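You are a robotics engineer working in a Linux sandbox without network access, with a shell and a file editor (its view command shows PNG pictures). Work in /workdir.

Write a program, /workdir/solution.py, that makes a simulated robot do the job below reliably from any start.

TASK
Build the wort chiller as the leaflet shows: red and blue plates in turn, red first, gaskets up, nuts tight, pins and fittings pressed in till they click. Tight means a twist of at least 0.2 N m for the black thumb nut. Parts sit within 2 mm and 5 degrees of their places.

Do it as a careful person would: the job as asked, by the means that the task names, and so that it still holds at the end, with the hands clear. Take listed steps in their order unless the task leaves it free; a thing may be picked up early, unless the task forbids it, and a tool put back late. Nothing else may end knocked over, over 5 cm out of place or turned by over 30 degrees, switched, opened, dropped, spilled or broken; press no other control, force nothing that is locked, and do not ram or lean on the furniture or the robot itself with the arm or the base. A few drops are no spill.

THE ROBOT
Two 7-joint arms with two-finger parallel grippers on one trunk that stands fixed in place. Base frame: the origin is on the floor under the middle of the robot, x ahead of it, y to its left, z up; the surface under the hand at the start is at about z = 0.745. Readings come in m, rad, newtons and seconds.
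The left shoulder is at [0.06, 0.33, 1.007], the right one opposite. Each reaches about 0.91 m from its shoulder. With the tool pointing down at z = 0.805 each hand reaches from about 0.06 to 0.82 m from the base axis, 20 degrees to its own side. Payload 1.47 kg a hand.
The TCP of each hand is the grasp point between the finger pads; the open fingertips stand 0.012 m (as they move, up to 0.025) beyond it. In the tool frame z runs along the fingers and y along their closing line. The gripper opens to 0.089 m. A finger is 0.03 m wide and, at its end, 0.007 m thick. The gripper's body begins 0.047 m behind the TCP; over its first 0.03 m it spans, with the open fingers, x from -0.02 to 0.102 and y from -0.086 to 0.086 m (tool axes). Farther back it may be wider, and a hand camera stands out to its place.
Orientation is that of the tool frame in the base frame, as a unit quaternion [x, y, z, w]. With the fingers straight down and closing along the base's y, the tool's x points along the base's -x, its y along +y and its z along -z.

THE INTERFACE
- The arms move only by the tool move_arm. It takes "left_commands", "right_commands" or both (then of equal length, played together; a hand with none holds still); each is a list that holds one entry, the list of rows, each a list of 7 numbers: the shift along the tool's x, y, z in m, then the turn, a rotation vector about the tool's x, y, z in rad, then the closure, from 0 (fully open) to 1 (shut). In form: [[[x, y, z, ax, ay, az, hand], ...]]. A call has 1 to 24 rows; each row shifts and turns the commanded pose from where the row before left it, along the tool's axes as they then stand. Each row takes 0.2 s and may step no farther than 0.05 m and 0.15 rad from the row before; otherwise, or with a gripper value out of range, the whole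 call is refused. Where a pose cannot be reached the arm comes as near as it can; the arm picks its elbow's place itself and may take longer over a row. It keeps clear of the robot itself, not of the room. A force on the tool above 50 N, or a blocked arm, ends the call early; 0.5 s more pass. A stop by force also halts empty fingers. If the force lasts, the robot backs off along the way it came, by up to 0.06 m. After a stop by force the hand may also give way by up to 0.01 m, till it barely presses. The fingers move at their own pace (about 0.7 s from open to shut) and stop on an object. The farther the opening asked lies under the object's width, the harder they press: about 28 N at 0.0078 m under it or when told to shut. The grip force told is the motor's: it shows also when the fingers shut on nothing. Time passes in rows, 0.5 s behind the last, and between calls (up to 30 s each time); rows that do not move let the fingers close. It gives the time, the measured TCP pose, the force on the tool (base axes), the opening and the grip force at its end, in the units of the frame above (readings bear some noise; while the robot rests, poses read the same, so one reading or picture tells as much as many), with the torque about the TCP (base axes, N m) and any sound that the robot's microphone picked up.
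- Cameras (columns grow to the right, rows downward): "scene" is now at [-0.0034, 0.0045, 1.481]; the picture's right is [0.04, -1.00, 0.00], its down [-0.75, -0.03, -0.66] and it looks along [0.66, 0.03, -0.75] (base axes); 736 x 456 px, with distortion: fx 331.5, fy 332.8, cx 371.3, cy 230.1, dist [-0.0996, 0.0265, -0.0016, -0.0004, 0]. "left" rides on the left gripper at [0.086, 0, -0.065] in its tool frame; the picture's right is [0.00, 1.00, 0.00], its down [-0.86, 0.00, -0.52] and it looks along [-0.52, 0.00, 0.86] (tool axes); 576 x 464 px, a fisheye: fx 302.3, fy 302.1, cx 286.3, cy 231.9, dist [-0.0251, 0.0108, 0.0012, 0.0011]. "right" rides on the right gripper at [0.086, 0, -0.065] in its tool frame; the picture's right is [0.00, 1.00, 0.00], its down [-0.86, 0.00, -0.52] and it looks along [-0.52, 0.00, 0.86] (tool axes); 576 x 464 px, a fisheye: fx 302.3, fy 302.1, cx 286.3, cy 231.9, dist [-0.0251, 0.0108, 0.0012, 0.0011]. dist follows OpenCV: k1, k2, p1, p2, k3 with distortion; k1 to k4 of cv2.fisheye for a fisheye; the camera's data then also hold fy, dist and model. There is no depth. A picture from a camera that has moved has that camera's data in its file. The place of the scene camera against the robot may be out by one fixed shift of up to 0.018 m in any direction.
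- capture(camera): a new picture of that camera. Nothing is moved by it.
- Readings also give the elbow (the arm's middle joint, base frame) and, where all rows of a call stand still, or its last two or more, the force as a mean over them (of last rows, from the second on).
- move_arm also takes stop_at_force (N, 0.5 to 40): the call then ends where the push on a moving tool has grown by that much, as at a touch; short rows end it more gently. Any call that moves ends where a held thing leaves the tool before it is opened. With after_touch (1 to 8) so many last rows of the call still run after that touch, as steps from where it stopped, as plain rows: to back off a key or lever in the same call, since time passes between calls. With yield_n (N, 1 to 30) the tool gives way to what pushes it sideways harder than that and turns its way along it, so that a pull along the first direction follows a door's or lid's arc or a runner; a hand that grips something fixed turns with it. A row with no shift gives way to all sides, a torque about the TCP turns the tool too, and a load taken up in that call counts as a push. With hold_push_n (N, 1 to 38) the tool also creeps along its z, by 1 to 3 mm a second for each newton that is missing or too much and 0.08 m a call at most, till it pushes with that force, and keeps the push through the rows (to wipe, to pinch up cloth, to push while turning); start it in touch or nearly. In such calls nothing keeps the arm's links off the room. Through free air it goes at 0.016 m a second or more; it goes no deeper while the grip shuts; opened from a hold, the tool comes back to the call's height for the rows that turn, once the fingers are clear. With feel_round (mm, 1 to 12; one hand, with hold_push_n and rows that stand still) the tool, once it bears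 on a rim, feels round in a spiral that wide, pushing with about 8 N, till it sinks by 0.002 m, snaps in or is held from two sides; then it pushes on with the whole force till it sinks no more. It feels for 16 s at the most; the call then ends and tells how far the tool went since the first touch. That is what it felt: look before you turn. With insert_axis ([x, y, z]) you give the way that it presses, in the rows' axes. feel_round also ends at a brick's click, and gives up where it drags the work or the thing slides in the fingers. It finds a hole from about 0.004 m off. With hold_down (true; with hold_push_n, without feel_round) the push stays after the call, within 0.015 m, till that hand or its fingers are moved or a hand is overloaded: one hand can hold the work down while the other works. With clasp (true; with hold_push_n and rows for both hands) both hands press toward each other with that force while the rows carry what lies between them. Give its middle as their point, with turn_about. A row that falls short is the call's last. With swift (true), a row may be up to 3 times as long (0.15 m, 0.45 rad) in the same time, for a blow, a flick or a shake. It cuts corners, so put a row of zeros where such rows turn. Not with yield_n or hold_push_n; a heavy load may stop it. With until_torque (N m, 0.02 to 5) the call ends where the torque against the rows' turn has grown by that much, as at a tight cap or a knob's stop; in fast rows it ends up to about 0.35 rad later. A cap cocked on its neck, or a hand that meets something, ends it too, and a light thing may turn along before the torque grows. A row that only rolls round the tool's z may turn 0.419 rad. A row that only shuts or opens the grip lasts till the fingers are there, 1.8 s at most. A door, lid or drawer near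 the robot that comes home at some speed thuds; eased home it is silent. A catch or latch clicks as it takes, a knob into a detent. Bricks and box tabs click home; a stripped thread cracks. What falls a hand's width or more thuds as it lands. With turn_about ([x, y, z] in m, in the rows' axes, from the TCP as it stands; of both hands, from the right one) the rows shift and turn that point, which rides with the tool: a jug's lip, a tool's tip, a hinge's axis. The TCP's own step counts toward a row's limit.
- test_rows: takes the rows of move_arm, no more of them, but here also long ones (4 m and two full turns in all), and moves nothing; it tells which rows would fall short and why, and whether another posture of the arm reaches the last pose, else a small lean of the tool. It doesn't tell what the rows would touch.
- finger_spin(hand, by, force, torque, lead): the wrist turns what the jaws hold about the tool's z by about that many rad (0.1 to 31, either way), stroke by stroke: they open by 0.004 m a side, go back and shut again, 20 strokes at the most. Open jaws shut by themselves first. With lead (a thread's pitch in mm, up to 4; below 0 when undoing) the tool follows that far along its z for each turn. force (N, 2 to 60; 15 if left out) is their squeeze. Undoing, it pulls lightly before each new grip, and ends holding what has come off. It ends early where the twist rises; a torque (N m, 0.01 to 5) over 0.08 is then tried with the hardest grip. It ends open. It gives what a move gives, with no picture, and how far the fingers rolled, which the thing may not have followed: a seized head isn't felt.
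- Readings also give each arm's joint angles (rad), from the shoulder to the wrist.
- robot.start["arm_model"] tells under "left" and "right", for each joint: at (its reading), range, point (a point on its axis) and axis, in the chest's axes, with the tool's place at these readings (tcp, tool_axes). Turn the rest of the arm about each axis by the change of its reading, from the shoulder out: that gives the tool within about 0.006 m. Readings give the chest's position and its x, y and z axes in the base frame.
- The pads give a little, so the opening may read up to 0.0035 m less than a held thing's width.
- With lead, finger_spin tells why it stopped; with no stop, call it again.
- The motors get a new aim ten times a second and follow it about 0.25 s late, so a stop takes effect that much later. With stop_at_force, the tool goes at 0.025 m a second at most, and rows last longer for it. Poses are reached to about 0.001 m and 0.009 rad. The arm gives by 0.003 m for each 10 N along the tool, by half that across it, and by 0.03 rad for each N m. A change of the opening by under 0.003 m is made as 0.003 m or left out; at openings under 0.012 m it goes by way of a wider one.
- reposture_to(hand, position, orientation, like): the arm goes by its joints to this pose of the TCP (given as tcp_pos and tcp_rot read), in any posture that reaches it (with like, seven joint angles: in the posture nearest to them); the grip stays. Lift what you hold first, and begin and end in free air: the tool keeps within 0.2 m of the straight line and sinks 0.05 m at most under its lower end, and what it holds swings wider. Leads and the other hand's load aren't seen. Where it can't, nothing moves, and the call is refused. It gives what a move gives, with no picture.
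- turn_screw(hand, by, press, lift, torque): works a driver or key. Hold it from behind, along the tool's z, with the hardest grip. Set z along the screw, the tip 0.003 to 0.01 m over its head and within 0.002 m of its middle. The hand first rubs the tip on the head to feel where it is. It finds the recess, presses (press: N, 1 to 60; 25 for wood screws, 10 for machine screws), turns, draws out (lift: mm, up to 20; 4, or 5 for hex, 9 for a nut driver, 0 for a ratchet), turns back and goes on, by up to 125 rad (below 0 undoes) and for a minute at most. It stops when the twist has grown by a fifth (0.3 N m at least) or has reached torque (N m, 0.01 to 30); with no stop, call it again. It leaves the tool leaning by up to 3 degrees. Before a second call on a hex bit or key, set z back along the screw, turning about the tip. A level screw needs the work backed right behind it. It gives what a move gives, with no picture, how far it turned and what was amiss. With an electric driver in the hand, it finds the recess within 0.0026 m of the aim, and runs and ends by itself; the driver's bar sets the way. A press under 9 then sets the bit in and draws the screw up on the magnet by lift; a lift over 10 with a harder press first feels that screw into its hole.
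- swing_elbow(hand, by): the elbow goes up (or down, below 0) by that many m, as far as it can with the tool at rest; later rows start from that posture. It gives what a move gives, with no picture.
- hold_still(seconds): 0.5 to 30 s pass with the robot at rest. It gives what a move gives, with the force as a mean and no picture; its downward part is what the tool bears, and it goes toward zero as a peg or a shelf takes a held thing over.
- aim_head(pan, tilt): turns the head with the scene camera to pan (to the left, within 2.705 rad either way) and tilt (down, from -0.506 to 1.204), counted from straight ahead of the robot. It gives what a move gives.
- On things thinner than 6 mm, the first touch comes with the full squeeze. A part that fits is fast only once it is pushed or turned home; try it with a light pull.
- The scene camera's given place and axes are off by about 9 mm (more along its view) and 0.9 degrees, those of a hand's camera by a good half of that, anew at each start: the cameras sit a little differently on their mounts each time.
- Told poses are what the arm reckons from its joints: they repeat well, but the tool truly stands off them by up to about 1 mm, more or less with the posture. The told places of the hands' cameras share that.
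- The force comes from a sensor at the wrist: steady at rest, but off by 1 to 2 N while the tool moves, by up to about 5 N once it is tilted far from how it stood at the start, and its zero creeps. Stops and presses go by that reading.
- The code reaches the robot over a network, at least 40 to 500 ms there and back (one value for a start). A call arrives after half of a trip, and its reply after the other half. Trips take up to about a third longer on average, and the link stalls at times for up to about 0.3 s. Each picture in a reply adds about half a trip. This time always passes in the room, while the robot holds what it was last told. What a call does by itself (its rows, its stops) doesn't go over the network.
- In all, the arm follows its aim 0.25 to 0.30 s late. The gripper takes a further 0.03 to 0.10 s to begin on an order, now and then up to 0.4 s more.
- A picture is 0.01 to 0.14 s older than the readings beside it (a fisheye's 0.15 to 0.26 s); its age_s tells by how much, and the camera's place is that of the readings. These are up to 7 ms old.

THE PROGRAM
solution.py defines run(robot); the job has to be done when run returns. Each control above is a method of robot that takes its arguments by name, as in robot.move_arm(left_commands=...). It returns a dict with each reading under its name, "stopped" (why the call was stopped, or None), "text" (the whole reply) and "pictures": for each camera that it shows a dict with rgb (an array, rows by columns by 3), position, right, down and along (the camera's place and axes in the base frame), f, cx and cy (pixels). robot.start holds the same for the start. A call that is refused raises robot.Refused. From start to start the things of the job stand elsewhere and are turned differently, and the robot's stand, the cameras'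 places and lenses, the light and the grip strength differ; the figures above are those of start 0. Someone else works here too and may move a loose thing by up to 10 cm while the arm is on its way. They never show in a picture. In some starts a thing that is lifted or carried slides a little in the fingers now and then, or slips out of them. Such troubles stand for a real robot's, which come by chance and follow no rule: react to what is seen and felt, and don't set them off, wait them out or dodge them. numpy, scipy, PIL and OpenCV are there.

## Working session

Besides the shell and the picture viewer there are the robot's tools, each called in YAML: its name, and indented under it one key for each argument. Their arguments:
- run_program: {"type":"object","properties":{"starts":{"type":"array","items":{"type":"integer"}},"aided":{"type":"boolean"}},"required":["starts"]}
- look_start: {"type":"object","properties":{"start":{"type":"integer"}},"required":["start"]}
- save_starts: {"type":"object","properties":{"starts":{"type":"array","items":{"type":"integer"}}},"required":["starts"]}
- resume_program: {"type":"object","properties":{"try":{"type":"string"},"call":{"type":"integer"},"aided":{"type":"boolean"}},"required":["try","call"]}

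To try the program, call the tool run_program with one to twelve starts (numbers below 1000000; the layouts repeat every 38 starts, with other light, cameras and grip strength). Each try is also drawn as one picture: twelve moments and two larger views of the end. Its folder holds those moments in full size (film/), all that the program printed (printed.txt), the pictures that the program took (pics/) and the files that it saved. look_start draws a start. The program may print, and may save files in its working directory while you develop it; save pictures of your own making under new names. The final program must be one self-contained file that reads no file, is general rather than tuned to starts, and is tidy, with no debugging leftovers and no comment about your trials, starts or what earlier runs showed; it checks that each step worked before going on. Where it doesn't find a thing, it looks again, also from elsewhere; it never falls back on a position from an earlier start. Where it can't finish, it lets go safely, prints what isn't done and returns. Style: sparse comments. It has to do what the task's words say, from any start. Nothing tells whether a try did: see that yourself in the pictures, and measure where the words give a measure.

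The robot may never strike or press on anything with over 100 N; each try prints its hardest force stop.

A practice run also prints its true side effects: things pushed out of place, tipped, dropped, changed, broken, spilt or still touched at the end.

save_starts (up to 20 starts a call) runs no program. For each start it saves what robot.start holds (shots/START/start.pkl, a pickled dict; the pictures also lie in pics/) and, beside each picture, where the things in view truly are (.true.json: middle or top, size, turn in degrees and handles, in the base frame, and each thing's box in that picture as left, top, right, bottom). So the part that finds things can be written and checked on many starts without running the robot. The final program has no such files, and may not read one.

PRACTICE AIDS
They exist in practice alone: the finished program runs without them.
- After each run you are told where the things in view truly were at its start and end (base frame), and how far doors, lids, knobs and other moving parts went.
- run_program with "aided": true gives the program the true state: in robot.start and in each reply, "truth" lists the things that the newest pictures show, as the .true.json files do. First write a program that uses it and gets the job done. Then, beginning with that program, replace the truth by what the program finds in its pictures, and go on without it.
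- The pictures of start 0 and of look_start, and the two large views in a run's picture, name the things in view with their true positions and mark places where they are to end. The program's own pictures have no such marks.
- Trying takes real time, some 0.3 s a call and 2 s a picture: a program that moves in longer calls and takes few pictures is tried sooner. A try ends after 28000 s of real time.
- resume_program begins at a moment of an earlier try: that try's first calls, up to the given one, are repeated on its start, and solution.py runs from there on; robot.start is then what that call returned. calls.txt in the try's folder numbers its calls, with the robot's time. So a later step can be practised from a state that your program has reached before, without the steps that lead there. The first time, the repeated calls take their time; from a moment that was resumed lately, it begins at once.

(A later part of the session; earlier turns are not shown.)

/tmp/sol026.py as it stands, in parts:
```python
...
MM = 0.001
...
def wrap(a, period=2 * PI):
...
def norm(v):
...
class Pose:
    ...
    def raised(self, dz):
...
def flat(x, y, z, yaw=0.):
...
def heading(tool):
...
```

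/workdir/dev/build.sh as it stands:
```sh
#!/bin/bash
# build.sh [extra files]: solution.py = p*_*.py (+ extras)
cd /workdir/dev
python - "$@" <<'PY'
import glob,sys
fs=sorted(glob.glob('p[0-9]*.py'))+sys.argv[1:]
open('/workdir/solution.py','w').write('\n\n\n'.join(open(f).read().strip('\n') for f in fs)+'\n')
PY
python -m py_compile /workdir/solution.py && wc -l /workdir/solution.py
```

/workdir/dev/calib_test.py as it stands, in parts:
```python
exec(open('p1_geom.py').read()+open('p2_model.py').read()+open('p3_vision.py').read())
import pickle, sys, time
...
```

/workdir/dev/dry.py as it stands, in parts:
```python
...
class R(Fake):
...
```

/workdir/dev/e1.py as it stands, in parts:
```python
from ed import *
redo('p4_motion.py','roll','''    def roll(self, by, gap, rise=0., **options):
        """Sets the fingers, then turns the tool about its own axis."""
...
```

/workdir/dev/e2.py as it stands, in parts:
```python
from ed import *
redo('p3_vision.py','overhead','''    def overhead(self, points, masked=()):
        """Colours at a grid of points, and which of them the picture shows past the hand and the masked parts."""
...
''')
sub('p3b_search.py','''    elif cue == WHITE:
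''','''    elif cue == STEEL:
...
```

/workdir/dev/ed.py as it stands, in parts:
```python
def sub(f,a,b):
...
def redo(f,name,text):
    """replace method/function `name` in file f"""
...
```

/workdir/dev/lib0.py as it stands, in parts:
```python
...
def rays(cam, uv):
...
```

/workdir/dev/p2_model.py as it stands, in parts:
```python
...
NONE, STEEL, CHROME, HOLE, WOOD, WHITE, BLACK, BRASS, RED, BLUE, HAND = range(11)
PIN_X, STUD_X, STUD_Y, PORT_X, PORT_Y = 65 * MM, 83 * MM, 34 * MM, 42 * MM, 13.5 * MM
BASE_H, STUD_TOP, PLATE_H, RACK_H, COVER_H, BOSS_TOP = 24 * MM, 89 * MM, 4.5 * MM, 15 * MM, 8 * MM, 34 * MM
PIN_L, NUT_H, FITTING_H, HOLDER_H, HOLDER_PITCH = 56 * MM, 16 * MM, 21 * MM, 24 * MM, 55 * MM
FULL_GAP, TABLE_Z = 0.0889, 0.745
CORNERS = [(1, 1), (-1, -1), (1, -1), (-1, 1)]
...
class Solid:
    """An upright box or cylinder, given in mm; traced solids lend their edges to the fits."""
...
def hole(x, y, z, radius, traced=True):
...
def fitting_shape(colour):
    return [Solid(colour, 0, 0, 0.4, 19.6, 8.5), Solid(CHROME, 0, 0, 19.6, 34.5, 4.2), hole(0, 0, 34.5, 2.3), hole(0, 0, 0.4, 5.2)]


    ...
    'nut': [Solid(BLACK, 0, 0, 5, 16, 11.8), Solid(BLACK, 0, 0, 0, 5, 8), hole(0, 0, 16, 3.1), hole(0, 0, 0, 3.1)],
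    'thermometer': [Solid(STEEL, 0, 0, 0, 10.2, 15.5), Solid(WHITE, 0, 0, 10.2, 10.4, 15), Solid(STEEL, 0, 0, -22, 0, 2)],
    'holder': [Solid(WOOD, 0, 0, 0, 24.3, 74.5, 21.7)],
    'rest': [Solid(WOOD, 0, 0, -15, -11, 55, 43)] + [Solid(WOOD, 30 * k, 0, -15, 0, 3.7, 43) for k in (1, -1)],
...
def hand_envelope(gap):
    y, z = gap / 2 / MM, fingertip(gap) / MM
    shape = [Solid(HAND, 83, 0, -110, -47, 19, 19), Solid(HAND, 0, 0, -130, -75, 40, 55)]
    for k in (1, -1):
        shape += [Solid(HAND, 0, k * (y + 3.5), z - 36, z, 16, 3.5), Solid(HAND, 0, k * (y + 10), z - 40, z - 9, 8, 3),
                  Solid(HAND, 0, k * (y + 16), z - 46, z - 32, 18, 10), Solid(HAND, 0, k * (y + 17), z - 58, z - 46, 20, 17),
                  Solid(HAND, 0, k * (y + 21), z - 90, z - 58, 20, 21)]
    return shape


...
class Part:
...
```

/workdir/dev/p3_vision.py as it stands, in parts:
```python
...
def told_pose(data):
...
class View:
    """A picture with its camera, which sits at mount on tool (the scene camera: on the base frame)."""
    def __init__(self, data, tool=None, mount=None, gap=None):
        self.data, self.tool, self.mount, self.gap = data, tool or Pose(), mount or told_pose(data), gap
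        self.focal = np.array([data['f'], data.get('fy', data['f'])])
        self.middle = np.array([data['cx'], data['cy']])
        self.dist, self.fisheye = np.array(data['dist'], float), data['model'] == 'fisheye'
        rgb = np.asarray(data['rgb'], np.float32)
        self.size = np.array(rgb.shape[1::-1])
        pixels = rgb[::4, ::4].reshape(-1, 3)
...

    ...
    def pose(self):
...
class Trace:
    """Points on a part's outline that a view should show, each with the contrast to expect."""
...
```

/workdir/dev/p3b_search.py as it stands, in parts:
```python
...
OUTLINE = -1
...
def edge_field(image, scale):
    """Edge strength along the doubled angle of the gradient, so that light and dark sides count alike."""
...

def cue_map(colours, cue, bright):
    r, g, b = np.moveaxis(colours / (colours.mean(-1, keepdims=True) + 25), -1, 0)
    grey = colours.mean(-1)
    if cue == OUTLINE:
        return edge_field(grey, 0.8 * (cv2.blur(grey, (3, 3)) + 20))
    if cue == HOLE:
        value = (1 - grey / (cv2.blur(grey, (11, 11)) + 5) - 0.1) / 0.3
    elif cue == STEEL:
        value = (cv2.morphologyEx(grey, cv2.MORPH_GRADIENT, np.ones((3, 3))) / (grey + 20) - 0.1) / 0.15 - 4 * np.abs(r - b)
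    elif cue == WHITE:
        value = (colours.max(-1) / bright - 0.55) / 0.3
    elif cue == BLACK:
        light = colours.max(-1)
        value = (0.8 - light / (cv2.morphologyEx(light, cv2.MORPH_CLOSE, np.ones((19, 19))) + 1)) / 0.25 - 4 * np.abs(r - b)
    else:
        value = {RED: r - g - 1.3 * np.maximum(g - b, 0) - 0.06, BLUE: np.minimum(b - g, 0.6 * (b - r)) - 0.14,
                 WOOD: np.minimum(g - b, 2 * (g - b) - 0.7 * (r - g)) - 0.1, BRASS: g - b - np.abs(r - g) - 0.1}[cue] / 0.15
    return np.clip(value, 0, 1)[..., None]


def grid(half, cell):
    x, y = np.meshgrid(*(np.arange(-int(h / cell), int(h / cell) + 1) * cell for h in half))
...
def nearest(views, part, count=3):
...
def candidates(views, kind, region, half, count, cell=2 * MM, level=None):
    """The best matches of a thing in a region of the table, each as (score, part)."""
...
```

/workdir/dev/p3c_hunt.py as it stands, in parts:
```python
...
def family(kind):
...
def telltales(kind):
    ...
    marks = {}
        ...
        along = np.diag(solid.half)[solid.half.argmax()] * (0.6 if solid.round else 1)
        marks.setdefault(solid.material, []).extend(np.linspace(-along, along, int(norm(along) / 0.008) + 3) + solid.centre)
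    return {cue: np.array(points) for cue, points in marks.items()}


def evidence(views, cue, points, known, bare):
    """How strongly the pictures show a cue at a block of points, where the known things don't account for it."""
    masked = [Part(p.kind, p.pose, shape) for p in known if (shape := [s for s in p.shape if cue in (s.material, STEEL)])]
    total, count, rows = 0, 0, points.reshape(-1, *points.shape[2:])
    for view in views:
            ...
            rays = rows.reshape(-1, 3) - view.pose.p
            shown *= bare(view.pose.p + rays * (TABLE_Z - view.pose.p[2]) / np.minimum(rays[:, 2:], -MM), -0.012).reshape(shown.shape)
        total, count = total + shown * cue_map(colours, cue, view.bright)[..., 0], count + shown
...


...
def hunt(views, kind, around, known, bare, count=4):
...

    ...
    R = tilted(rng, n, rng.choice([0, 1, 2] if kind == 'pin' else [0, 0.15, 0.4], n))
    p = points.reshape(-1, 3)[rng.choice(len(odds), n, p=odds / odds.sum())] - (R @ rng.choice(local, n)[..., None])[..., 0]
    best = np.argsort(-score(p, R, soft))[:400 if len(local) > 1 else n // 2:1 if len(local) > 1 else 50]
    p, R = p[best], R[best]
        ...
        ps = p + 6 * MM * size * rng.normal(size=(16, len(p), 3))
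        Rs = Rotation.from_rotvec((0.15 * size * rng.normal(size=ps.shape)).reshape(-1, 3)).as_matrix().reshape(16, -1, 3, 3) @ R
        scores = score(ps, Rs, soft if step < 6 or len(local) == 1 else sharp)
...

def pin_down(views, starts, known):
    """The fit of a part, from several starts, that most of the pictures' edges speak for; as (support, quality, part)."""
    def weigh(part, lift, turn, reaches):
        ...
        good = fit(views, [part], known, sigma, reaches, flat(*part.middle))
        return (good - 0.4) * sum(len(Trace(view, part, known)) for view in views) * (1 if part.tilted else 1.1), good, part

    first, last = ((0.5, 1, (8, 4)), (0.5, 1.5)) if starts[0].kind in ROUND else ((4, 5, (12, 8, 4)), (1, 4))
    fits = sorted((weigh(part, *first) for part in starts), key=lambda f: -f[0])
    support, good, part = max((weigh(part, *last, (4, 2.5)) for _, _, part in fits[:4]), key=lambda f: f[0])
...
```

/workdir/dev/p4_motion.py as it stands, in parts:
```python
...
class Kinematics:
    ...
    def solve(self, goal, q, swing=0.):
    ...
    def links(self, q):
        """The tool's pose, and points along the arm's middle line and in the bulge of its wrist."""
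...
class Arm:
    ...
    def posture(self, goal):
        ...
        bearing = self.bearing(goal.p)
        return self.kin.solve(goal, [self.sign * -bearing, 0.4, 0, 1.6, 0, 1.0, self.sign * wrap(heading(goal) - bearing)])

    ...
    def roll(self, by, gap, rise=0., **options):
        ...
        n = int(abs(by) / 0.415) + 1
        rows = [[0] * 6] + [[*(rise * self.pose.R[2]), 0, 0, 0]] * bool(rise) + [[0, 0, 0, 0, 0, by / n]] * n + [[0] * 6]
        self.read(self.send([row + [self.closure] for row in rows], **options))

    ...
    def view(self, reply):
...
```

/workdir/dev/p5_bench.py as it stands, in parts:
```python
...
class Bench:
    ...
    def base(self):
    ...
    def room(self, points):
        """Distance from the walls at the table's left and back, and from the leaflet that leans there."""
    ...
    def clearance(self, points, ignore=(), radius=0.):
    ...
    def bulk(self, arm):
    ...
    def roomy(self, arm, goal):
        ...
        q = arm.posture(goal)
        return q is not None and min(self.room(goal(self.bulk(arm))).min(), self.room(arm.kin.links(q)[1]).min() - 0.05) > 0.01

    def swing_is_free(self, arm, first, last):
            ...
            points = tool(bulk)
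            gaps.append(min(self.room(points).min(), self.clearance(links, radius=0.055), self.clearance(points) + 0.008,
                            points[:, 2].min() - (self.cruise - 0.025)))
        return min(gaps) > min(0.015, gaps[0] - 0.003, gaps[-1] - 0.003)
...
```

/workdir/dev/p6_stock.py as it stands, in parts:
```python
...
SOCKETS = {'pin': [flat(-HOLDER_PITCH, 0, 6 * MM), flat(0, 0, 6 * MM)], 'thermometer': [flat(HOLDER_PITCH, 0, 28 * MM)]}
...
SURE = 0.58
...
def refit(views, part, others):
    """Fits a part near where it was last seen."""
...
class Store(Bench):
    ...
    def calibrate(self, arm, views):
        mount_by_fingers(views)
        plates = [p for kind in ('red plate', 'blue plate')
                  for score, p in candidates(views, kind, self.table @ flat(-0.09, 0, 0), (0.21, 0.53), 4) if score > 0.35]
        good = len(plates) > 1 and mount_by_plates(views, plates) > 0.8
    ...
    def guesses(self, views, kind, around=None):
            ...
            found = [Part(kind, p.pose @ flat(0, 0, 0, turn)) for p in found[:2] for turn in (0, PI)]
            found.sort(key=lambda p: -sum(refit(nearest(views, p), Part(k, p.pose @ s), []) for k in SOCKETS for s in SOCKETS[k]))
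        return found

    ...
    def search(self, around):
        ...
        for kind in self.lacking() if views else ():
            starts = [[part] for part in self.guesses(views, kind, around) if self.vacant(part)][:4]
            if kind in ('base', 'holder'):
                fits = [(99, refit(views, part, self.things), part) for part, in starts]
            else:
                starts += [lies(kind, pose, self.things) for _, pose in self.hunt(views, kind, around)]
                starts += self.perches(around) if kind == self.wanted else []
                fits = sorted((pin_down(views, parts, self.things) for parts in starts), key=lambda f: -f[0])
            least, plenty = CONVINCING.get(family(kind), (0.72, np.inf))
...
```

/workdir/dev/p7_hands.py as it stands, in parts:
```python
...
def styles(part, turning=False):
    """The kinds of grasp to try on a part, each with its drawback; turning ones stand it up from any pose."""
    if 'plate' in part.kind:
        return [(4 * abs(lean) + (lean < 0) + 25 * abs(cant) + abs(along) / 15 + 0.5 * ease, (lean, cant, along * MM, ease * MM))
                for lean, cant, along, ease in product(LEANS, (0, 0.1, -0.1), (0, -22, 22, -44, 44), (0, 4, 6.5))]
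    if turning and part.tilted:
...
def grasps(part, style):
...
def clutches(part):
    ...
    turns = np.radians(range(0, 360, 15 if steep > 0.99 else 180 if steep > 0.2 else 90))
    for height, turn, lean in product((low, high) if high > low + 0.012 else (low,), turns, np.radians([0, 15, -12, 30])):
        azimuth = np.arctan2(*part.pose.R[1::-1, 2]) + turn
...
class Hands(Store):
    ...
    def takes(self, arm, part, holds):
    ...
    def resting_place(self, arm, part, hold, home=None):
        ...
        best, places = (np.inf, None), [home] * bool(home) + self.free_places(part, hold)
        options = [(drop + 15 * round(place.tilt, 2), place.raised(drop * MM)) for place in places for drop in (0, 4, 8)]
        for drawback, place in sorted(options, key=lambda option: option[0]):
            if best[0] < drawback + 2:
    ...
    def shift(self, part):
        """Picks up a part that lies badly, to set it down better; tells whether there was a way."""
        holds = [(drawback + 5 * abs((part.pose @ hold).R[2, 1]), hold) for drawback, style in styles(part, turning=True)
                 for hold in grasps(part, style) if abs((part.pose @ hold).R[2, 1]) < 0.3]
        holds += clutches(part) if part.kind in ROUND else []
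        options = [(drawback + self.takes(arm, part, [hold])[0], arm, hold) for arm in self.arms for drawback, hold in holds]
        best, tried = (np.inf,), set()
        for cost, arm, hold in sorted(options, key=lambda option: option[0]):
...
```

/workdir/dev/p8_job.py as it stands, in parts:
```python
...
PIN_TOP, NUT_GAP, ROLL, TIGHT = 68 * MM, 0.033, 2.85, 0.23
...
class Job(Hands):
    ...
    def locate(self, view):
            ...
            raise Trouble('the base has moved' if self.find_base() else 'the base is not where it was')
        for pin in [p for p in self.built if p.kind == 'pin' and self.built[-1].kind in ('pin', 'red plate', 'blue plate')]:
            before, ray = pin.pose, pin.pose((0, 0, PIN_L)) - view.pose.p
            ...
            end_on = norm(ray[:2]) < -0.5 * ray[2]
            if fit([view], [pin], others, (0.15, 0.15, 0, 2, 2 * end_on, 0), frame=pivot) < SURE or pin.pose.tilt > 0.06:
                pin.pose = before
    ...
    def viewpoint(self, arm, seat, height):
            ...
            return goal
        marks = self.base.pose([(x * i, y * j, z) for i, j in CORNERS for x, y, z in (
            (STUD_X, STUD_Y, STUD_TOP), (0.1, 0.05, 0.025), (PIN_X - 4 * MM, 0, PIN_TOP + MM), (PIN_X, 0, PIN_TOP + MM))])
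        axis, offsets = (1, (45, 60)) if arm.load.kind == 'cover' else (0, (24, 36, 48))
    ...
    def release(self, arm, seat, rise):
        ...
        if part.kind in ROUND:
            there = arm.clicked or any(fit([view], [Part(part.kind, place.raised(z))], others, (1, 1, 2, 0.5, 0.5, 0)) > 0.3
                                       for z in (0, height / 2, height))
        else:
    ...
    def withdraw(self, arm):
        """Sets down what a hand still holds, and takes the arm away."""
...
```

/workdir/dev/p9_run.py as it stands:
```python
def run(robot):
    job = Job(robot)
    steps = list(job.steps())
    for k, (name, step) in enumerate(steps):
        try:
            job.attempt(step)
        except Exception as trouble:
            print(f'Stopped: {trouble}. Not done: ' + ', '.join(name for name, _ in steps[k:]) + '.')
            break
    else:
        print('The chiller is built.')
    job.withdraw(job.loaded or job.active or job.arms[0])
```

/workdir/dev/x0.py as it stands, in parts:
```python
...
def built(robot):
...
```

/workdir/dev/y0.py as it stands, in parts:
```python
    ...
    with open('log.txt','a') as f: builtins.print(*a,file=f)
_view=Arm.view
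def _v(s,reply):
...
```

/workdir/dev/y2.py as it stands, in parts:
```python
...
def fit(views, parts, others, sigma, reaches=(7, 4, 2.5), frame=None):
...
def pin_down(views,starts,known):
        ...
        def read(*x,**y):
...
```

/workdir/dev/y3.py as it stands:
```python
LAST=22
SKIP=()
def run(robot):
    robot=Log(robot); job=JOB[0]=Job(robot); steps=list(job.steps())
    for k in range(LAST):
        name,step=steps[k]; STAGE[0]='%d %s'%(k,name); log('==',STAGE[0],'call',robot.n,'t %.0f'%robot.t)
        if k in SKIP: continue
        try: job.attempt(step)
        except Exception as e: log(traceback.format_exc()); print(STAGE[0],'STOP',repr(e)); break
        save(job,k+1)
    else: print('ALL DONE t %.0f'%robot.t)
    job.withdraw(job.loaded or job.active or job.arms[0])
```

```bash
cd /workdir/dev && mkdir -p old9 && cp p[0-9]*.py old9/ && cat > /tmp/e10.py <<'E'
from ed import *
sub('p2_model.py',"BASE_H, STUD_TOP, PLATE_H, RACK_H, COVER_H, BOSS_TOP = 24 * MM, 89 * MM, 4.5 * MM, 15 * MM, 8 * MM, 34 * MM\nPIN_L, NUT_H, FITTING_H, HOLDER_H, HOLDER_PITCH = 56 * MM, 16 * MM, 21 * MM, 24 * MM, 55 * MM",
 "BASE_H, STUD_TOP, PLATE_H, COVER_H, BOSS_TOP = 24 * MM, 89 * MM, 4.5 * MM, 8 * MM, 34 * MM\nPIN_L, NUT_H, HOLDER_PITCH = 56 * MM, 16 * MM, 55 * MM")
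sub('p2_model.py',"    return [Solid(colour, 0, 0, 0.4, 19.6, 8.5), Solid(CHROME, 0, 0, 19.6, 34.5, 4.2), hole(0, 0, 34.5, 2.3), hole(0, 0, 0.4, 5.2)]",
 "    return [Solid(colour, 0, 0, 0.4, 19.6, 8.5), Solid(CHROME, 0, 0, 19.6, 34.5, 4.2),\n            hole(0, 0, 34.5, 2.3), hole(0, 0, 0.4, 5.2)]")
sub('p2_model.py',"Solid(WHITE, 0, 0, 10.2, 10.4, 15), Solid(STEEL, 0, 0, -22, 0, 2)],","Solid(WHITE, 0, 0, 10.2, 10.4, 15),\n                    Solid(STEEL, 0, 0, -22, 0, 2)],")
sub('p2_model.py',"z - 46, z - 32, 18, 10), Solid(HAND","z - 46, z - 32, 18, 10),\n                  Solid(HAND")
sub('p3_vision.py',"self.data, self.tool, self.mount, self.gap = data, tool or Pose(), mount or told_pose(data), gap","self.tool, self.mount, self.gap = tool or Pose(), mount or told_pose(data), gap")
redo('p3b_search.py','cue_map','''
def cue_map(colours, cue, bright):
    r, g, b = np.moveaxis(colours / (colours.mean(-1, keepdims=True) + 25), -1, 0)
    grey, light, coloured = colours.mean(-1), colours.max(-1), 4 * np.abs(r - b)
    if cue == OUTLINE:
        return edge_field(grey, 0.8 * (cv2.blur(grey, (3, 3)) + 20))
    if cue == HOLE:
        value = (1 - grey / (cv2.blur(grey, (11, 11)) + 5) - 0.1) / 0.3
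    elif cue == STEEL:
        value = (cv2.morphologyEx(grey, cv2.MORPH_GRADIENT, np.ones((3, 3))) / (grey + 20) - 0.1) / 0.15 - coloured
    elif cue == WHITE:
        value = (light / bright - 0.55) / 0.3
    elif cue == BLACK:
        value = (0.8 - light / (cv2.morphologyEx(light, cv2.MORPH_CLOSE, np.ones((19, 19))) + 1)) / 0.25 - coloured
    else:
        value = {RED: r - g - 1.3 * np.maximum(g - b, 0) - 0.06,
                 BLUE: np.minimum(b - g, 0.6 * (b - r)) - 0.14,
                 WOOD: np.minimum(g - b, 2 * (g - b) - 0.7 * (r - g)) - 0.1,
                 BRASS: g - b - np.abs(r - g) - 0.1}[cue] / 0.15
    return np.clip(value, 0, 1)[..., None]
''')
f='p3c_hunt.py'
sub(f,"        marks.setdefault(solid.material, []).extend(np.linspace(-along, along, int(norm(along) / 0.008) + 3) + solid.centre)",
 "        points = np.linspace(-along, along, int(norm(along) / 0.008) + 3) + solid.centre\n        marks.setdefault(solid.material, []).extend(points)")
sub(f,"    masked = [Part(p.kind, p.pose, shape) for p in known if (shape := [s for s in p.shape if cue in (s.material, STEEL)])]",
 "    masked = [Part(p.kind, p.pose, shape) for p in known\n              if (shape := [s for s in p.shape if cue in (s.material, STEEL)])]")
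sub(f,"            shown *= bare(view.pose.p + rays * (TABLE_Z - view.pose.p[2]) / np.minimum(rays[:, 2:], -MM), -0.012).reshape(shown.shape)",
 "            behind = view.pose.p + rays * (TABLE_Z - view.pose.p[2]) / np.minimum(rays[:, 2:], -MM)\n            shown *= bare(behind, -0.012).reshape(shown.shape)")
sub(f,"    p = points.reshape(-1, 3)[rng.choice(len(odds), n, p=odds / odds.sum())] - (R @ rng.choice(local, n)[..., None])[..., 0]",
 "    p = points.reshape(-1, 3)[rng.choice(len(odds), n, p=odds / odds.sum())]\n    p -= (R @ rng.choice(local, n)[..., None])[..., 0]")
sub(f,"        Rs = Rotation.from_rotvec((0.15 * size * rng.normal(size=ps.shape)).reshape(-1, 3)).as_matrix().reshape(16, -1, 3, 3) @ R",
 "        turns = Rotation.from_rotvec((0.15 * size * rng.normal(size=ps.shape)).reshape(-1, 3))\n        Rs = turns.as_matrix().reshape(16, -1, 3, 3) @ R")
sub(f,'"""The fit of a part, from several starts, that most of the pictures\' edges speak for; as (support, quality, part)."""','"""Fits a part from several guesses; gives the fit that most edges speak for, as (support, quality, part)."""')
sub(f,"        return (good - 0.4) * sum(len(Trace(view, part, known)) for view in views) * (1 if part.tilted else 1.1), good, part",
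 "        edges = sum(len(Trace(view, part, known)) for view in views)\n        return (good - 0.4) * edges * (1 if part.tilted else 1.1), good, part")
s=open(f).read().replace('def pin_down(views, starts, known)','def pin_down(views, guesses, known)').replace('starts[0].kind','guesses[0].kind').replace('for part in starts','for part in guesses'); open(f,'w').write(s)
f='p4_motion.py'
sub(f,"        return self.kin.solve(goal, [self.sign * -bearing, 0.4, 0, 1.6, 0, 1.0, self.sign * wrap(heading(goal) - bearing)])",
 "        roll = wrap(heading(goal) - bearing)\n        return self.kin.solve(goal, [-self.sign * bearing, 0.4, 0, 1.6, 0, 1.0, self.sign * roll])")
sub(f,"        rows = [[0] * 6] + [[*(rise * self.pose.R[2]), 0, 0, 0]] * bool(rise) + [[0, 0, 0, 0, 0, by / n]] * n + [[0] * 6]",
 "        still, lift, turn = [0] * 6, [*(rise * self.pose.R[2]), 0, 0, 0], [0, 0, 0, 0, 0, by / n]\n        rows = [still] + [lift] * bool(rise) + [turn] * n + [still]")
f='p5_bench.py'
sub(f,"        return q is not None and min(self.room(goal(self.bulk(arm))).min(), self.room(arm.kin.links(q)[1]).min() - 0.05) > 0.01",
 "        return (q is not None and self.room(goal(self.bulk(arm))).min() > 0.01\n                and self.room(arm.kin.links(q)[1]).min() > 0.06)")
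sub(f,"""            gaps.append(min(self.room(points).min(), self.clearance(links, radius=0.055), self.clearance(points) + 0.008,
                            points[:, 2].min() - (self.cruise - 0.025)))""","""            gaps.append(min(self.room(points).min(), self.clearance(links, radius=0.055),
                            self.clearance(points) + 0.008, points[:, 2].min() - (self.cruise - 0.025)))""")
f='p6_stock.py'
sub(f,"""        plates = [p for kind in ('red plate', 'blue plate')
                  for score, p in candidates(views, kind, self.table @ flat(-0.09, 0, 0), (0.21, 0.53), 4) if score > 0.35]""",
"""        region = self.table @ flat(-0.09, 0, 0)
        plates = [p for kind in ('red plate', 'blue plate')
                  for score, p in candidates(views, kind, region, (0.21, 0.53), 4) if score > 0.35]""")
sub(f,"            found.sort(key=lambda p: -sum(refit(nearest(views, p), Part(k, p.pose @ s), []) for k in SOCKETS for s in SOCKETS[k]))",
 "            found.sort(key=lambda p: -sum(refit(nearest(views, p), Part(k, p.pose @ s), [])\n                                          for k in SOCKETS for s in SOCKETS[k]))")
s=open(f).read().replace('starts = [[part]','guesses = [[part]').replace('for part, in starts','for part, in guesses').replace('starts += ','guesses += ').replace('for parts in starts','for parts in guesses'); open(f,'w').write(s)
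f='p7_hands.py'
sub(f,"        return [(4 * abs(lean) + (lean < 0) + 25 * abs(cant) + abs(along) / 15 + 0.5 * ease, (lean, cant, along * MM, ease * MM))",
 "        return [(4 * abs(lean) + (lean < 0) + 25 * abs(cant) + abs(along) / 15 + 0.5 * ease,\n                 (lean, cant, along * MM, ease * MM))")
sub(f,"    for height, turn, lean in product((low, high) if high > low + 0.012 else (low,), turns, np.radians([0, 15, -12, 30])):",
 "    heights = (low, high) if high > low + 0.012 else (low,)\n    for height, turn, lean in product(heights, turns, np.radians([0, 15, -12, 30])):")
sub(f,"        options = [(drop + 15 * round(place.tilt, 2), place.raised(drop * MM)) for place in places for drop in (0, 4, 8)]",
 "        options = [(drop + 15 * round(place.tilt, 2), place.raised(drop * MM))\n                   for place in places for drop in (0, 4, 8)]")
sub(f,"""        holds = [(drawback + 5 * abs((part.pose @ hold).R[2, 1]), hold) for drawback, style in styles(part, turning=True)
                 for hold in grasps(part, style) if abs((part.pose @ hold).R[2, 1]) < 0.3]""",
"""        holds = [(drawback + 5 * cant, hold) for drawback, style in styles(part, turning=True)
                 for hold in grasps(part, style) if (cant := abs((part.pose @ hold).R[2, 1])) < 0.3]""")
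sub(f,"        options = [(drawback + self.takes(arm, part, [hold])[0], arm, hold) for arm in self.arms for drawback, hold in holds]",
 "        options = [(drawback + self.takes(arm, part, [hold])[0], arm, hold)\n                   for arm in self.arms for drawback, hold in holds]")
f='p8_job.py'
sub(f,"        for pin in [p for p in self.built if p.kind == 'pin' and self.built[-1].kind in ('pin', 'red plate', 'blue plate')]:",
 "        bare = family(self.built[-1].kind) in ('pin', 'plate')\n        for pin in [p for p in self.built if p.kind == 'pin' and bare]:")
sub(f,"            if fit([view], [pin], others, (0.15, 0.15, 0, 2, 2 * end_on, 0), frame=pivot) < SURE or pin.pose.tilt > 0.06:",
 "            good = fit([view], [pin], others, (0.15, 0.15, 0, 2, 2 * end_on, 0), frame=pivot)\n            if good < SURE or pin.pose.tilt > 0.06:")
sub(f,"""        marks = self.base.pose([(x * i, y * j, z) for i, j in CORNERS for x, y, z in (
            (STUD_X, STUD_Y, STUD_TOP), (0.1, 0.05, 0.025), (PIN_X - 4 * MM, 0, PIN_TOP + MM), (PIN_X, 0, PIN_TOP + MM))])""",
"""        quarter = [(STUD_X, STUD_Y, STUD_TOP), (0.1, 0.05, 0.025), (PIN_X - 4 * MM, 0, PIN_TOP + MM),
                   (PIN_X, 0, PIN_TOP + MM)]
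        marks = self.base.pose([(x * i, y * j, z) for i, j in CORNERS for x, y, z in quarter])""")
sub(f,"""            there = arm.clicked or any(fit([view], [Part(part.kind, place.raised(z))], others, (1, 1, 2, 0.5, 0.5, 0)) > 0.3
                                       for z in (0, height / 2, height))""",
"""            guesses = [Part(part.kind, place.raised(z)) for z in (0, height / 2, height)]
            there = arm.clicked or any(fit([view], [p], others, (1, 1, 2, 0.5, 0.5, 0)) > 0.3 for p in guesses)""")
sub('p9_run.py',"    job.withdraw(job.loaded or job.active or job.arms[0])","    with suppress(Trouble, robot.Refused):\n        job.withdraw(job.loaded or job.active or job.arms[0])")
s=open('y0.py').read()
s=s.replace("_view=Arm.view","_vi=View.__init__\ndef _init(s,data,*a,**k): _vi(s,data,*a,**k); s.data=data\nView.__init__=_init\n_view=Arm.view"); open('y0.py','w').write(s)
E
PYTHONPATH=. python /tmp/e10.py && awk 'length>120 {print FILENAME":"FNR": "$0}' p[0-9]*.py; ./build.sh y0.py y2.py y3.py; head -30 dry.py; (time timeout 550 python dry.py 5) 2>&1 | tail -8
```

```text
2081 /workdir/solution.py
# dry run of solution.py: perfect kinematic robot, fits stubbed
import sys, os
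n=int(sys.argv[1])
import t12, fake
from t12 import *
r0,J0=layout(n)
os.makedirs('/tmp/dry',exist_ok=True); os.chdir('/tmp/dry'); os.system('rm -f /tmp/dry/*')
G={'__name__':'solution'}; exec(compile(open('/workdir/solution.py').read(),'solution.py','exec'),G)
P=lambda p: G['Pose'](p.p,p.R)
def survey(s):
    s.desk=G["Part"]("table",P(J0.table)); s.arms=[a for a in s.arms if a.side in [b.side for b in J0.arms]]
    for p in J0.things:
        if p.kind!='rest': s.enter(G['Part'](p.kind,P(p.pose)))
    for a in s.arms: s.park(a)
G['Store'].survey=survey; G['_fit']=lambda *a: 1.
if 'LAST' in G: G['LAST']=int(sys.argv[2]) if len(sys.argv)>2 else G['LAST']
TAKE=[]
G['before'](G['Hands'],'take',lambda s,arm,part,hold: TAKE.__setitem__(slice(None),[part]))
class R(Fake):
    turned=0
    def move_arm(s,**k):
        side='left' if 'left_commands' in k else 'right'; job=G['JOB'][0]; arm=next(a for a in job.arms if a.side==side); rows=k[side+'_commands'][0]; stop=None; text=''
        assert 1<=len(rows)<=24
        for r in rows: assert norm(np.array(r[:3]))<=.05 and (norm(np.array(r[3:6]))<=.15 or (not any(r[:5]) and abs(r[5])<=.419)) and 0<=r[6]<=1,r
        if arm.load and k.get('stop_at_force'):
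            left=arm.load.pose.p[2]-job.base.pose.p[2]-G['SEAT'][0]; d=sum(np.array(r[:3]) for r in rows)
            if -(arm.pose.R@d)[2]>left>-.001 and norm((arm.load.pose.p-job.base.pose.p)[:2])<.1: k[side+'_commands']=[[[*(d*left/norm(d)),0,0,0,rows[0][6]]]]; stop='force'; text='heard: snap'
        if k.get('until_torque'):
            s.turned+=1
            if s.turned%3==0 or s.turned>12: stop='torque'; k[side+'_commands']=[rows[:2]]
ALL DONE t 0
moves 394 short [] 17s

real	0m17.917s
user	0m17.309s
sys	0m0.239s
```

```bash
cd /workdir/dev && ./build.sh y0.py y2.py y3.py y6.py y9.py
```

```text
2129 /workdir/solution.py
```

run_program:
  starts: [27,30,32,34]

```text
start 27: the program ran to its end; ended at 1320 s after 816 calls; force stops 1, the hardest at 50 N; side effects: pc tail2 on the floor; picture: runs/028_start27/film.png
truly, at the start (base frame, m): chiller base middle [0.659, 0.018, 0.789], turned -83.0 degrees; red chiller plate middle [0.768, 0.216, 0.762], turned -5.0 degrees; blue chiller plate middle [0.643, -0.187, 0.762], turned -5.0 degrees; red chiller plate middle [0.783, 0.386, 0.762], turned -5.0 degrees; blue chiller plate middle [0.776, 0.301, 0.762], turned -5.0 degrees; red chiller plate middle [0.629, -0.357, 0.762], turned -5.0 degrees; blue chiller plate middle [0.622, -0.441, 0.762], turned -5.0 degrees; red chiller plate middle [0.636, -0.272, 0.762], turned -5.0 degrees; blue chiller plate middle [0.79, 0.47, 0.762], turned -5.0 degrees; chiller cover plate middle [0.793, -0.263, 0.762], turned -95.0 degrees; brass guide pin middle [0.633, 0.292, 0.779], turned -81.0 degrees; brass guide pin middle [0.642, 0.237, 0.779], turned -81.0 degrees; black thumb nut middle [0.58, 0.343, 0.753], turned -93.0 degrees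; black thumb nut middle [0.554, 0.281, 0.753], turned -73.0 degrees; black thumb nut middle [0.557, 0.233, 0.753], turned -96.0 degrees; black thumb nut middle [0.558, 0.094, 0.753], turned -91.0 degrees
truly, at the end (base frame, m): chiller base middle [0.658, 0.018, 0.789], turned -83.0 degrees; red chiller plate middle [0.659, 0.018, 0.771], turned -83.0 degrees; blue chiller plate middle [0.659, 0.018, 0.776], turned -83.0 degrees; chiller cover plate middle [0.658, 0.017, 0.822], turned -83.0 degrees; brass guide pin middle [0.651, 0.083, 0.785], turned -83.0 degrees; black thumb nut middle [0.634, -0.068, 0.827], turned -77.0 degrees; black thumb nut middle [0.682, 0.104, 0.827], turned -66.0 degrees; black thumb nut middle [0.702, -0.06, 0.827], turned -90.0 degrees; black thumb nut middle [0.615, 0.096, 0.827], turned -84.0 degrees; red chiller connector middle [0.676, -0.023, 0.83], turned -110.0 degrees; blue chiller connector middle [0.666, 0.06, 0.83], turned -68.0 degrees; blue chiller connector middle [0.664, 0.123, 0.009], turned 174.0 degrees; red chiller connector middle [0.639, 0.057, 0.83], turned -75.0 degrees; wort thermometer middle [0.657, 0.017, 0.834], turned -83.0 degrees; plate rest middle [0.632, -0.314, 0.752], turned -95.0 degrees; pin holder middle [0.642, 0.237, 0.757], turned -81.0 degrees
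Setback: the nut slipped out of the hand.
14 putting on a nut | the nut slipped out of the hand
Setback: the nut slipped out of the hand.
15 putting on a nut | the nut slipped out of the hand
Setback: the blue fitting slipped out of the hand.
19 a blue fitting | the blue fitting slipped out of the hand
20 a blue fitting STOP Hopeless('a blue fitting is nowhere on the table')
Setback: the thermometer slipped out of the hand.
21 a thermometer | the thermometer slipped out of the hand
ALL DONE t 1312

start 30: the program ran to its end; ended at 1050 s after 759 calls; force stops 0; side effects: none; picture: runs/028_start30/film.png
truly, at the start (base frame, m): chiller base middle [0.678, 0.006, 0.789], turned -83.0 degrees; red chiller plate middle [0.778, 0.196, 0.762], turned 0.0 degrees; blue chiller plate middle [0.593, -0.184, 0.762], turned 2.0 degrees; red chiller plate middle [0.778, 0.366, 0.762], turned 0.0 degrees; blue chiller plate middle [0.778, 0.281, 0.762], turned 0.0 degrees; red chiller plate middle [0.597, -0.354, 0.762], turned 2.0 degrees; blue chiller plate middle [0.599, -0.439, 0.762], turned 2.0 degrees; red chiller plate middle [0.595, -0.269, 0.762], turned 2.0 degrees; blue chiller plate middle [0.778, 0.451, 0.762], turned 0.0 degrees; chiller cover plate middle [0.774, -0.239, 0.762], turned -106.0 degrees; brass guide pin middle [0.619, 0.312, 0.779], turned -89.0 degrees; brass guide pin middle [0.62, 0.257, 0.779], turned -89.0 degrees; black thumb nut middle [0.554, 0.345, 0.753], turned -85.0 degrees; black thumb nut middle [0.555, 0.295, 0.753], turned -92.0 degrees; black thumb nut middle [0.56, 0.204, 0.753], turned -103.0 degrees; black thumb nut middle [0.55, 0.084, 0.753], turned -66.0 degrees
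truly, at the end (base frame, m): chiller base middle [0.678, 0.006, 0.789], turned -84.0 degrees; red chiller plate middle [0.678, 0.006, 0.771], turned -84.0 degrees; blue chiller plate middle [0.678, 0.006, 0.776], turned -84.0 degrees; chiller cover plate middle [0.677, 0.006, 0.822], turned -84.0 degrees; brass guide pin middle [0.671, 0.07, 0.785], turned -83.0 degrees; brass guide pin middle [0.685, -0.059, 0.785], turned -83.0 degrees; black thumb nut middle [0.702, 0.092, 0.827], turned -72.0 degrees; black thumb nut middle [0.653, -0.081, 0.827], turned -84.0 degrees; black thumb nut middle [0.721, -0.073, 0.827], turned -93.0 degrees; black thumb nut middle [0.635, 0.084, 0.827], turned -59.0 degrees; red chiller connector middle [0.659, 0.047, 0.83], turned -75.0 degrees; blue chiller connector middle [0.686, 0.05, 0.83], turned -93.0 degrees; blue chiller connector middle [0.668, -0.037, 0.83], turned -176.0 degrees; red chiller connector middle [0.695, -0.034, 0.83], turned -142.0 degrees; wort thermometer middle [0.677, 0.007, 0.834], turned -84.0 degrees; plate rest middle [0.596, -0.312, 0.752], turned -88.0 degrees
Setback: the nut slipped out of the hand.
13 putting on a nut | the nut slipped out of the hand
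Setback: the nut slipped out of the hand.
14 putting on a nut | the nut slipped out of the hand
Setback: the blue fitting slipped out of the hand.
20 a blue fitting | the blue fitting slipped out of the hand
Setback: the thermometer slipped out of the hand.
21 a thermometer | the thermometer slipped out of the hand
ALL DONE t 1043

start 32: the program ran to its end; ended at 1560 s after 881 calls; force stops 0; side effects: none; picture: runs/028_start32/film.png
truly, at the start (base frame, m): chiller base middle [0.592, 0.016, 0.789], turned -93.0 degrees; red chiller plate middle [0.768, 0.127, 0.762], turned -4.0 degrees; blue chiller plate middle [0.637, -0.17, 0.762], turned -9.0 degrees; red chiller plate middle [0.78, 0.296, 0.762], turned -4.0 degrees; blue chiller plate middle [0.774, 0.212, 0.762], turned -4.0 degrees; red chiller plate middle [0.611, -0.338, 0.762], turned -9.0 degrees; blue chiller plate middle [0.598, -0.422, 0.762], turned -9.0 degrees; red chiller plate middle [0.624, -0.254, 0.762], turned -9.0 degrees; blue chiller plate middle [0.786, 0.381, 0.762], turned -4.0 degrees; chiller cover plate middle [0.796, -0.183, 0.762], turned -82.0 degrees; brass guide pin middle [0.658, 0.31, 0.779], turned -96.0 degrees; brass guide pin middle [0.652, 0.255, 0.779], turned -96.0 degrees; black thumb nut middle [0.589, 0.325, 0.753], turned -75.0 degrees; black thumb nut middle [0.554, 0.271, 0.753], turned -53.0 degrees; black thumb nut middle [0.584, 0.204, 0.753], turned -83.0 degrees; black thumb nut middle [0.568, 0.159, 0.753], turned -76.0 degrees
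truly, at the end (base frame, m): chiller base middle [0.591, 0.016, 0.789], turned -94.0 degrees; red chiller plate middle [0.591, 0.015, 0.78], turned -95.0 degrees; blue chiller plate middle [0.592, 0.016, 0.803], turned -94.0 degrees; red chiller plate middle [0.591, 0.016, 0.771], turned -94.0 degrees; blue chiller plate middle [0.591, 0.015, 0.776], turned -94.0 degrees; chiller cover plate middle [0.59, 0.017, 0.822], turned -94.0 degrees; brass guide pin middle [0.586, -0.049, 0.785], turned -94.0 degrees; black thumb nut middle [0.563, 0.101, 0.827], turned -80.0 degrees; black thumb nut middle [0.619, -0.069, 0.827], turned -54.0 degrees; black thumb nut middle [0.551, -0.064, 0.827], turned -89.0 degrees; black thumb nut middle [0.631, 0.096, 0.827], turned -82.0 degrees; red chiller connector middle [0.58, 0.06, 0.83], turned 103.0 degrees; blue chiller connector middle [0.607, 0.058, 0.83], turned -90.0 degrees; blue chiller connector middle [0.574, -0.024, 0.83], turned -88.0 degrees; red chiller connector middle [0.601, -0.026, 0.83], turned -108.0 degrees; wort thermometer middle [0.59, 0.017, 0.834], turned -94.0 degrees
Setback: the nut slipped out of the hand.
14 putting on a nut | the nut slipped out of the hand
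Setback: the nut slipped out of the hand.
15 putting on a nut | the nut slipped out of the hand
Setback: the red fitting slipped out of the hand.
17 a red fitting | the red fitting slipped out of the hand
Setback: the blue fitting slipped out of the hand.
20 a blue fitting | the blue fitting slipped out of the hand
Setback: the thermometer slipped out of the hand.
21 a thermometer | the thermometer slipped out of the hand
ALL DONE t 1553

start 34: the program ran to its end; ended at 2047 s after 1061 calls; force stops 0; side effects: pc gauge on the floor; picture: runs/028_start34/film.png
truly, at the start (base frame, m): chiller base middle [0.683, 0.012, 0.789], turned -95.0 degrees; red chiller plate middle [0.766, 0.192, 0.762], turned 0.0 degrees; blue chiller plate middle [0.637, -0.197, 0.762], turned 2.0 degrees; red chiller plate middle [0.766, 0.362, 0.762], turned 0.0 degrees; blue chiller plate middle [0.766, 0.277, 0.762], turned 0.0 degrees; red chiller plate middle [0.644, -0.367, 0.762], turned 2.0 degrees; blue chiller plate middle [0.647, -0.452, 0.762], turned 2.0 degrees; red chiller plate middle [0.641, -0.282, 0.762], turned 2.0 degrees; blue chiller plate middle [0.766, 0.447, 0.762], turned 0.0 degrees; chiller cover plate middle [0.793, -0.269, 0.762], turned -86.0 degrees; brass guide pin middle [0.623, 0.271, 0.779], turned -92.0 degrees; brass guide pin middle [0.621, 0.216, 0.779], turned -92.0 degrees; black thumb nut middle [0.627, 0.328, 0.753], turned -71.0 degrees; black thumb nut middle [0.566, 0.324, 0.753], turned -96.0 degrees; black thumb nut middle [0.539, 0.219, 0.753], turned -85.0 degrees; black thumb nut middle [0.535, 0.146, 0.753], turned -86.0 degrees
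truly, at the end (base frame, m): chiller base middle [0.683, 0.012, 0.789], turned -95.0 degrees; red chiller plate middle [0.683, 0.012, 0.771], turned -95.0 degrees; blue chiller plate middle [0.683, 0.012, 0.776], turned -95.0 degrees; chiller cover plate middle [0.682, 0.011, 0.822], turned -95.0 degrees; brass guide pin middle [0.689, 0.077, 0.785], turned -95.0 degrees; brass guide pin middle [0.677, -0.053, 0.785], turned -95.0 degrees; black thumb nut middle [0.642, -0.068, 0.827], turned -75.0 degrees; black thumb nut middle [0.724, 0.092, 0.827], turned 61.0 degrees; black thumb nut middle [0.709, -0.074, 0.827], turned -170.0 degrees; black thumb nut middle [0.656, 0.098, 0.827], turned -91.0 degrees; red chiller connector middle [0.672, 0.054, 0.83], turned 90.0 degrees; blue chiller connector middle [0.699, 0.052, 0.83], turned -99.0 degrees; blue chiller connector middle [0.665, -0.029, 0.83], turned 12.0 degrees; red chiller connector middle [0.692, -0.032, 0.83], turned -91.0 degrees; plate rest middle [0.642, -0.324, 0.752], turned -88.0 degrees; pin holder middle [0.621, 0.216, 0.757], turned -92.0 degrees
Setback: the nut slipped out of the hand.
13 putting on a nut | the nut slipped out of the hand
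Setback: the nut slipped out of the hand.
14 putting on a nut | the nut slipped out of the hand
Setback: the red fitting slipped out of the hand.
17 a red fitting | the red fitting slipped out of the hand
Setback: the blue fitting slipped out of the hand.
20 a blue fitting | the blue fitting slipped out of the hand
Setback: the thermometer slipped out of the hand.
21 a thermometer | the thermometer slipped out of the hand
21 a thermometer STOP Hopeless('a thermometer is nowhere on the table')
ALL DONE t 2020
```

```bash
cd /workdir; for s in 27 34; do echo "=== $s"; grep -n -A14 "DROP" runs/028_start$s/log.txt | cut -c1-170 | tail -48; done
```

```text
=== 27
--
259:   DROP nut f 0.23 call 434
260-   TROUBLE Lost('the nut slipped out of the hand') at [0.6291 0.2611 0.8934] call 435
261-   search [0.629 0.261 0.875] ['nut'] shot 81 call 438
262-     cand nut sup -24 q0.20 mid [0.685 0.131 0.756] tilt 0
263-     cand nut sup -23 q0.22 mid [0.634 0.319 0.756] tilt 0
264-     cand nut sup -21 q0.23 mid [0.635 0.124 0.756] tilt 0
265-     cand nut sup 117 q0.98 mid [0.629 0.262 0.779] tilt 0
266-     cand nut sup -22 q0.23 mid [0.652 0.135 0.758] tilt 48
267-     cand nut sup 1 q0.41 mid [0.645 0.124 0.758] tilt 48
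268-     cand nut sup -0 q0.00 mid [0.625 0.264 0.757] tilt 90
269-     cand nut sup -3 q0.36 mid [0.683 0.129 0.758] tilt 48
270-     cand nut sup -23 q0.07 mid [0.652 0.154 0.757] tilt 90
271-   enter nut [0.6289 0.2622 0.7688] yaw 0 tilt 0 stray
272-   pick left nut [0.6289 0.2622 0.7688] lean 0 cant 0 p[ 0.  0. 29.] seat
273-   fit nut v[84] q0.99 p[0.6293 0.2621 0.7688] d[ 0.   0.  -0.1] dyaw0.0 tilt0.0
--
322:   DROP blue fitting f 0.00 call 556
323-   #557 move_arm >> heard: thud
324-   TROUBLE Lost('the blue fitting slipped out of the hand') at [0.5443 0.4638 0.886 ] call 557
325-   search [0.544 0.464 0.865] ['blue fitting'] shot 98 call 560
326-   sweep_again 0 ['blue fitting'] shot 101 call 572
327-   search [ 0.859 -0.138  0.808] ['blue fitting'] shot 111 call 609
328-   pick left blue fitting [0.6701 0.3425 0.7448] lean 0 cant 0 p[ 0.  0. 32.] seat
329-   fit blue fitting v[114] q0.82 p[0.6703 0.3426 0.745 ] d[ 0.  0. -0.] dyaw0.0 tilt0.0
330-   fit blue fitting v[115] q0.63 p[0.6704 0.3419 0.745 ] d[ 0.1 -0.6 -0. ] dyaw0.0 tilt0.0
331-   take True gap 17.5 F[-0.4  0.7 -0.6]
332-   load: slide [ 0.1  0.  -0.8] tilt 0.3
333-   fit base+ v[116] q0.92 p[0.6576 0.0182 0.7435] d[-0.4 -0.1 -1.5] dyaw-0.0 tilt0.1
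334-   #639 move_arm >> stopped in row 1 (left hand): FORCE
335-   lower 5: left 9.9 F[-1.2  0.8  1.4] gap 17.5
336-   #640 move_arm >> the left tool went since the first touch: [-0.0008, -0.0007, -0.0046]
--
370:   DROP thermometer f 0.00 call 753
371-   TROUBLE Lost('the thermometer slipped out of the hand') at [0.6508 0.1834 0.9007] call 754
372-   search [0.651 0.183 0.882] ['thermometer'] shot 141 call 757
373-     cand thermometer sup 105 q0.82 mid [0.651 0.183 0.778] tilt 0
374-     cand thermometer sup -8 q0.34 mid [0.686 0.132 0.76 ] tilt 90
375-     cand thermometer sup -52 q0.11 mid [0.7   0.235 0.75 ] tilt 180
376-     cand thermometer sup -7 q0.34 mid [0.618 0.122 0.76 ] tilt 92
377-     cand thermometer sup -11 q0.31 mid [0.67  0.128 0.76 ] tilt 92
378-     cand thermometer sup -16 q0.28 mid [0.686 0.134 0.761] tilt 90
379-     cand thermometer sup -52 q0.11 mid [0.699 0.232 0.75 ] tilt 180
380-   enter thermometer [0.6506 0.1829 0.7729] yaw -81 tilt 0 stray
381-   pick left thermometer [0.6506 0.1829 0.7729] lean 0 cant 0 p[ 0.  0. 24.] seat
382-   fit thermometer v[144] q0.74 p[0.6503 0.1828 0.773 ] d[-0.  -0.   0.1] dyaw0.0 tilt0.0
383-   fit thermometer v[145] q0.83 p[0.6502 0.1822 0.773 ] d[-0.1 -0.6  0.1] dyaw0.0 tilt0.0
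384-   take True gap 31.5 F[ 0.1  0.6 -0.9]
=== 34
--
331:   DROP red fitting f 1.00 call 570
332-   TROUBLE Lost('the red fitting slipped out of the hand') at [0.6731 0.0571 0.8868] call 571
333-   search [0.673 0.057 0.865] ['red fitting'] shot 103 call 574
334-     cand red fitting sup -15 q0.34 mid [0.668 0.063 0.821] tilt 90
335-     cand red fitting sup -35 q0.23 mid [0.657 0.065 0.82 ] tilt 90
336-     cand red fitting sup -9 q0.04 mid [0.617 0.083 0.753] tilt 90
337-     cand red fitting sup -8 q0.00 mid [0.67  0.12  0.754] tilt 90
338-     cand red fitting sup -8 q0.00 mid [0.623 0.08  0.754] tilt 90
339-     cand red fitting sup -1 q0.00 mid [0.633 0.075 0.754] tilt 90
340-     cand red fitting sup 46 q0.56 mid [0.669 0.06  0.831] tilt 35
341-     cand red fitting sup -63 q0.18 mid [0.701 0.049 0.833] tilt 25
342-   enter red fitting [0.673  0.0555 0.8223] yaw 132 tilt 35 stray
343-   no plan
344-   pick left red fitting [0.673  0.0555 0.8223] lean 30 cant 0 p[-9.  2. 36.] SHIFT
345-   fit red fitting v[106] q0.59 p[0.6728 0.0545 0.8223] d[-0.2 -1.  -0. ] dyaw0.8 tilt35.0
--
412:   DROP blue fitting f 0.57 call 759
413-   TROUBLE Lost('the blue fitting slipped out of the hand') at [0.7134 0.1965 0.8898] call 760
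414-   search [0.716 0.198 0.867] ['blue fitting'] shot 125 call 763
415-     cand blue fitting sup -29 q0.31 mid [0.684 0.201 0.755] tilt 0
416-     cand blue fitting sup 80 q0.72 mid [0.684 0.201 0.753] tilt 92
417-     cand blue fitting sup 77 q0.70 mid [0.684 0.201 0.753] tilt 93
418-   enter blue fitting [0.6941 0.1989 0.7535] yaw 170 tilt 92 stray
419-   no plan
420-   pick left blue fitting [0.6941 0.1989 0.7535] lean 62 cant 0 p[-24.   0.  24.] SHIFT
421-   fit blue fitting v[128] q0.74 p[0.694  0.199  0.7534] d[-0.1  0.1 -0.1] dyaw0.8 tilt91.8
422-   fit blue fitting v[129] q0.71 p[0.6937 0.1991 0.7533] d[-0.2  0.1 -0.1] dyaw-0.4 tilt91.7
423-   take True gap 17.3 F[-1.4  0.  -1.8]
424-   shift blue fitting True
425-   set down at [0.5764 0.0695 0.7486]
426-   search [0.576 0.07  0.749] ['blue fitting'] shot 130 call 793
--
451:   DROP thermometer f 0.77 call 862
452-   #863 move_arm >> heard: thud
453-   TROUBLE Lost('the thermometer slipped out of the hand') at [0.6732 0.0469 0.9132] call 863
454-   search [0.674 0.045 0.892] ['thermometer'] shot 139 call 866
455-     cand thermometer sup -49 q0.13 mid [0.623 0.157 0.778] tilt 0
456-     cand thermometer sup 4 q0.47 mid [0.703 0.118 0.761] tilt 89
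457-     cand thermometer sup 5 q0.50 mid [0.701 0.118 0.761] tilt 90
458-     cand thermometer sup 2 q0.46 mid [0.71  0.114 0.761] tilt 90
459-     cand thermometer sup -33 q0.13 mid [0.555 0.176 0.77 ] tilt 30
460-     cand thermometer sup -17 q0.06 mid [0.697 0.13  0.75 ] tilt 180
461-     cand thermometer sup -14 q0.26 mid [0.662 0.163 0.76 ] tilt 90
462-     cand thermometer sup -88 q0.17 mid [0.682 0.01  0.843] tilt 0
463-   sweep_again 0 ['thermometer'] shot 142 call 876
464-   search [0.619 0.162 0.777] ['thermometer'] shot 152 call 913
465-     cand thermometer sup -74 q0.10 mid [0.618 0.163 0.777] tilt 0
```

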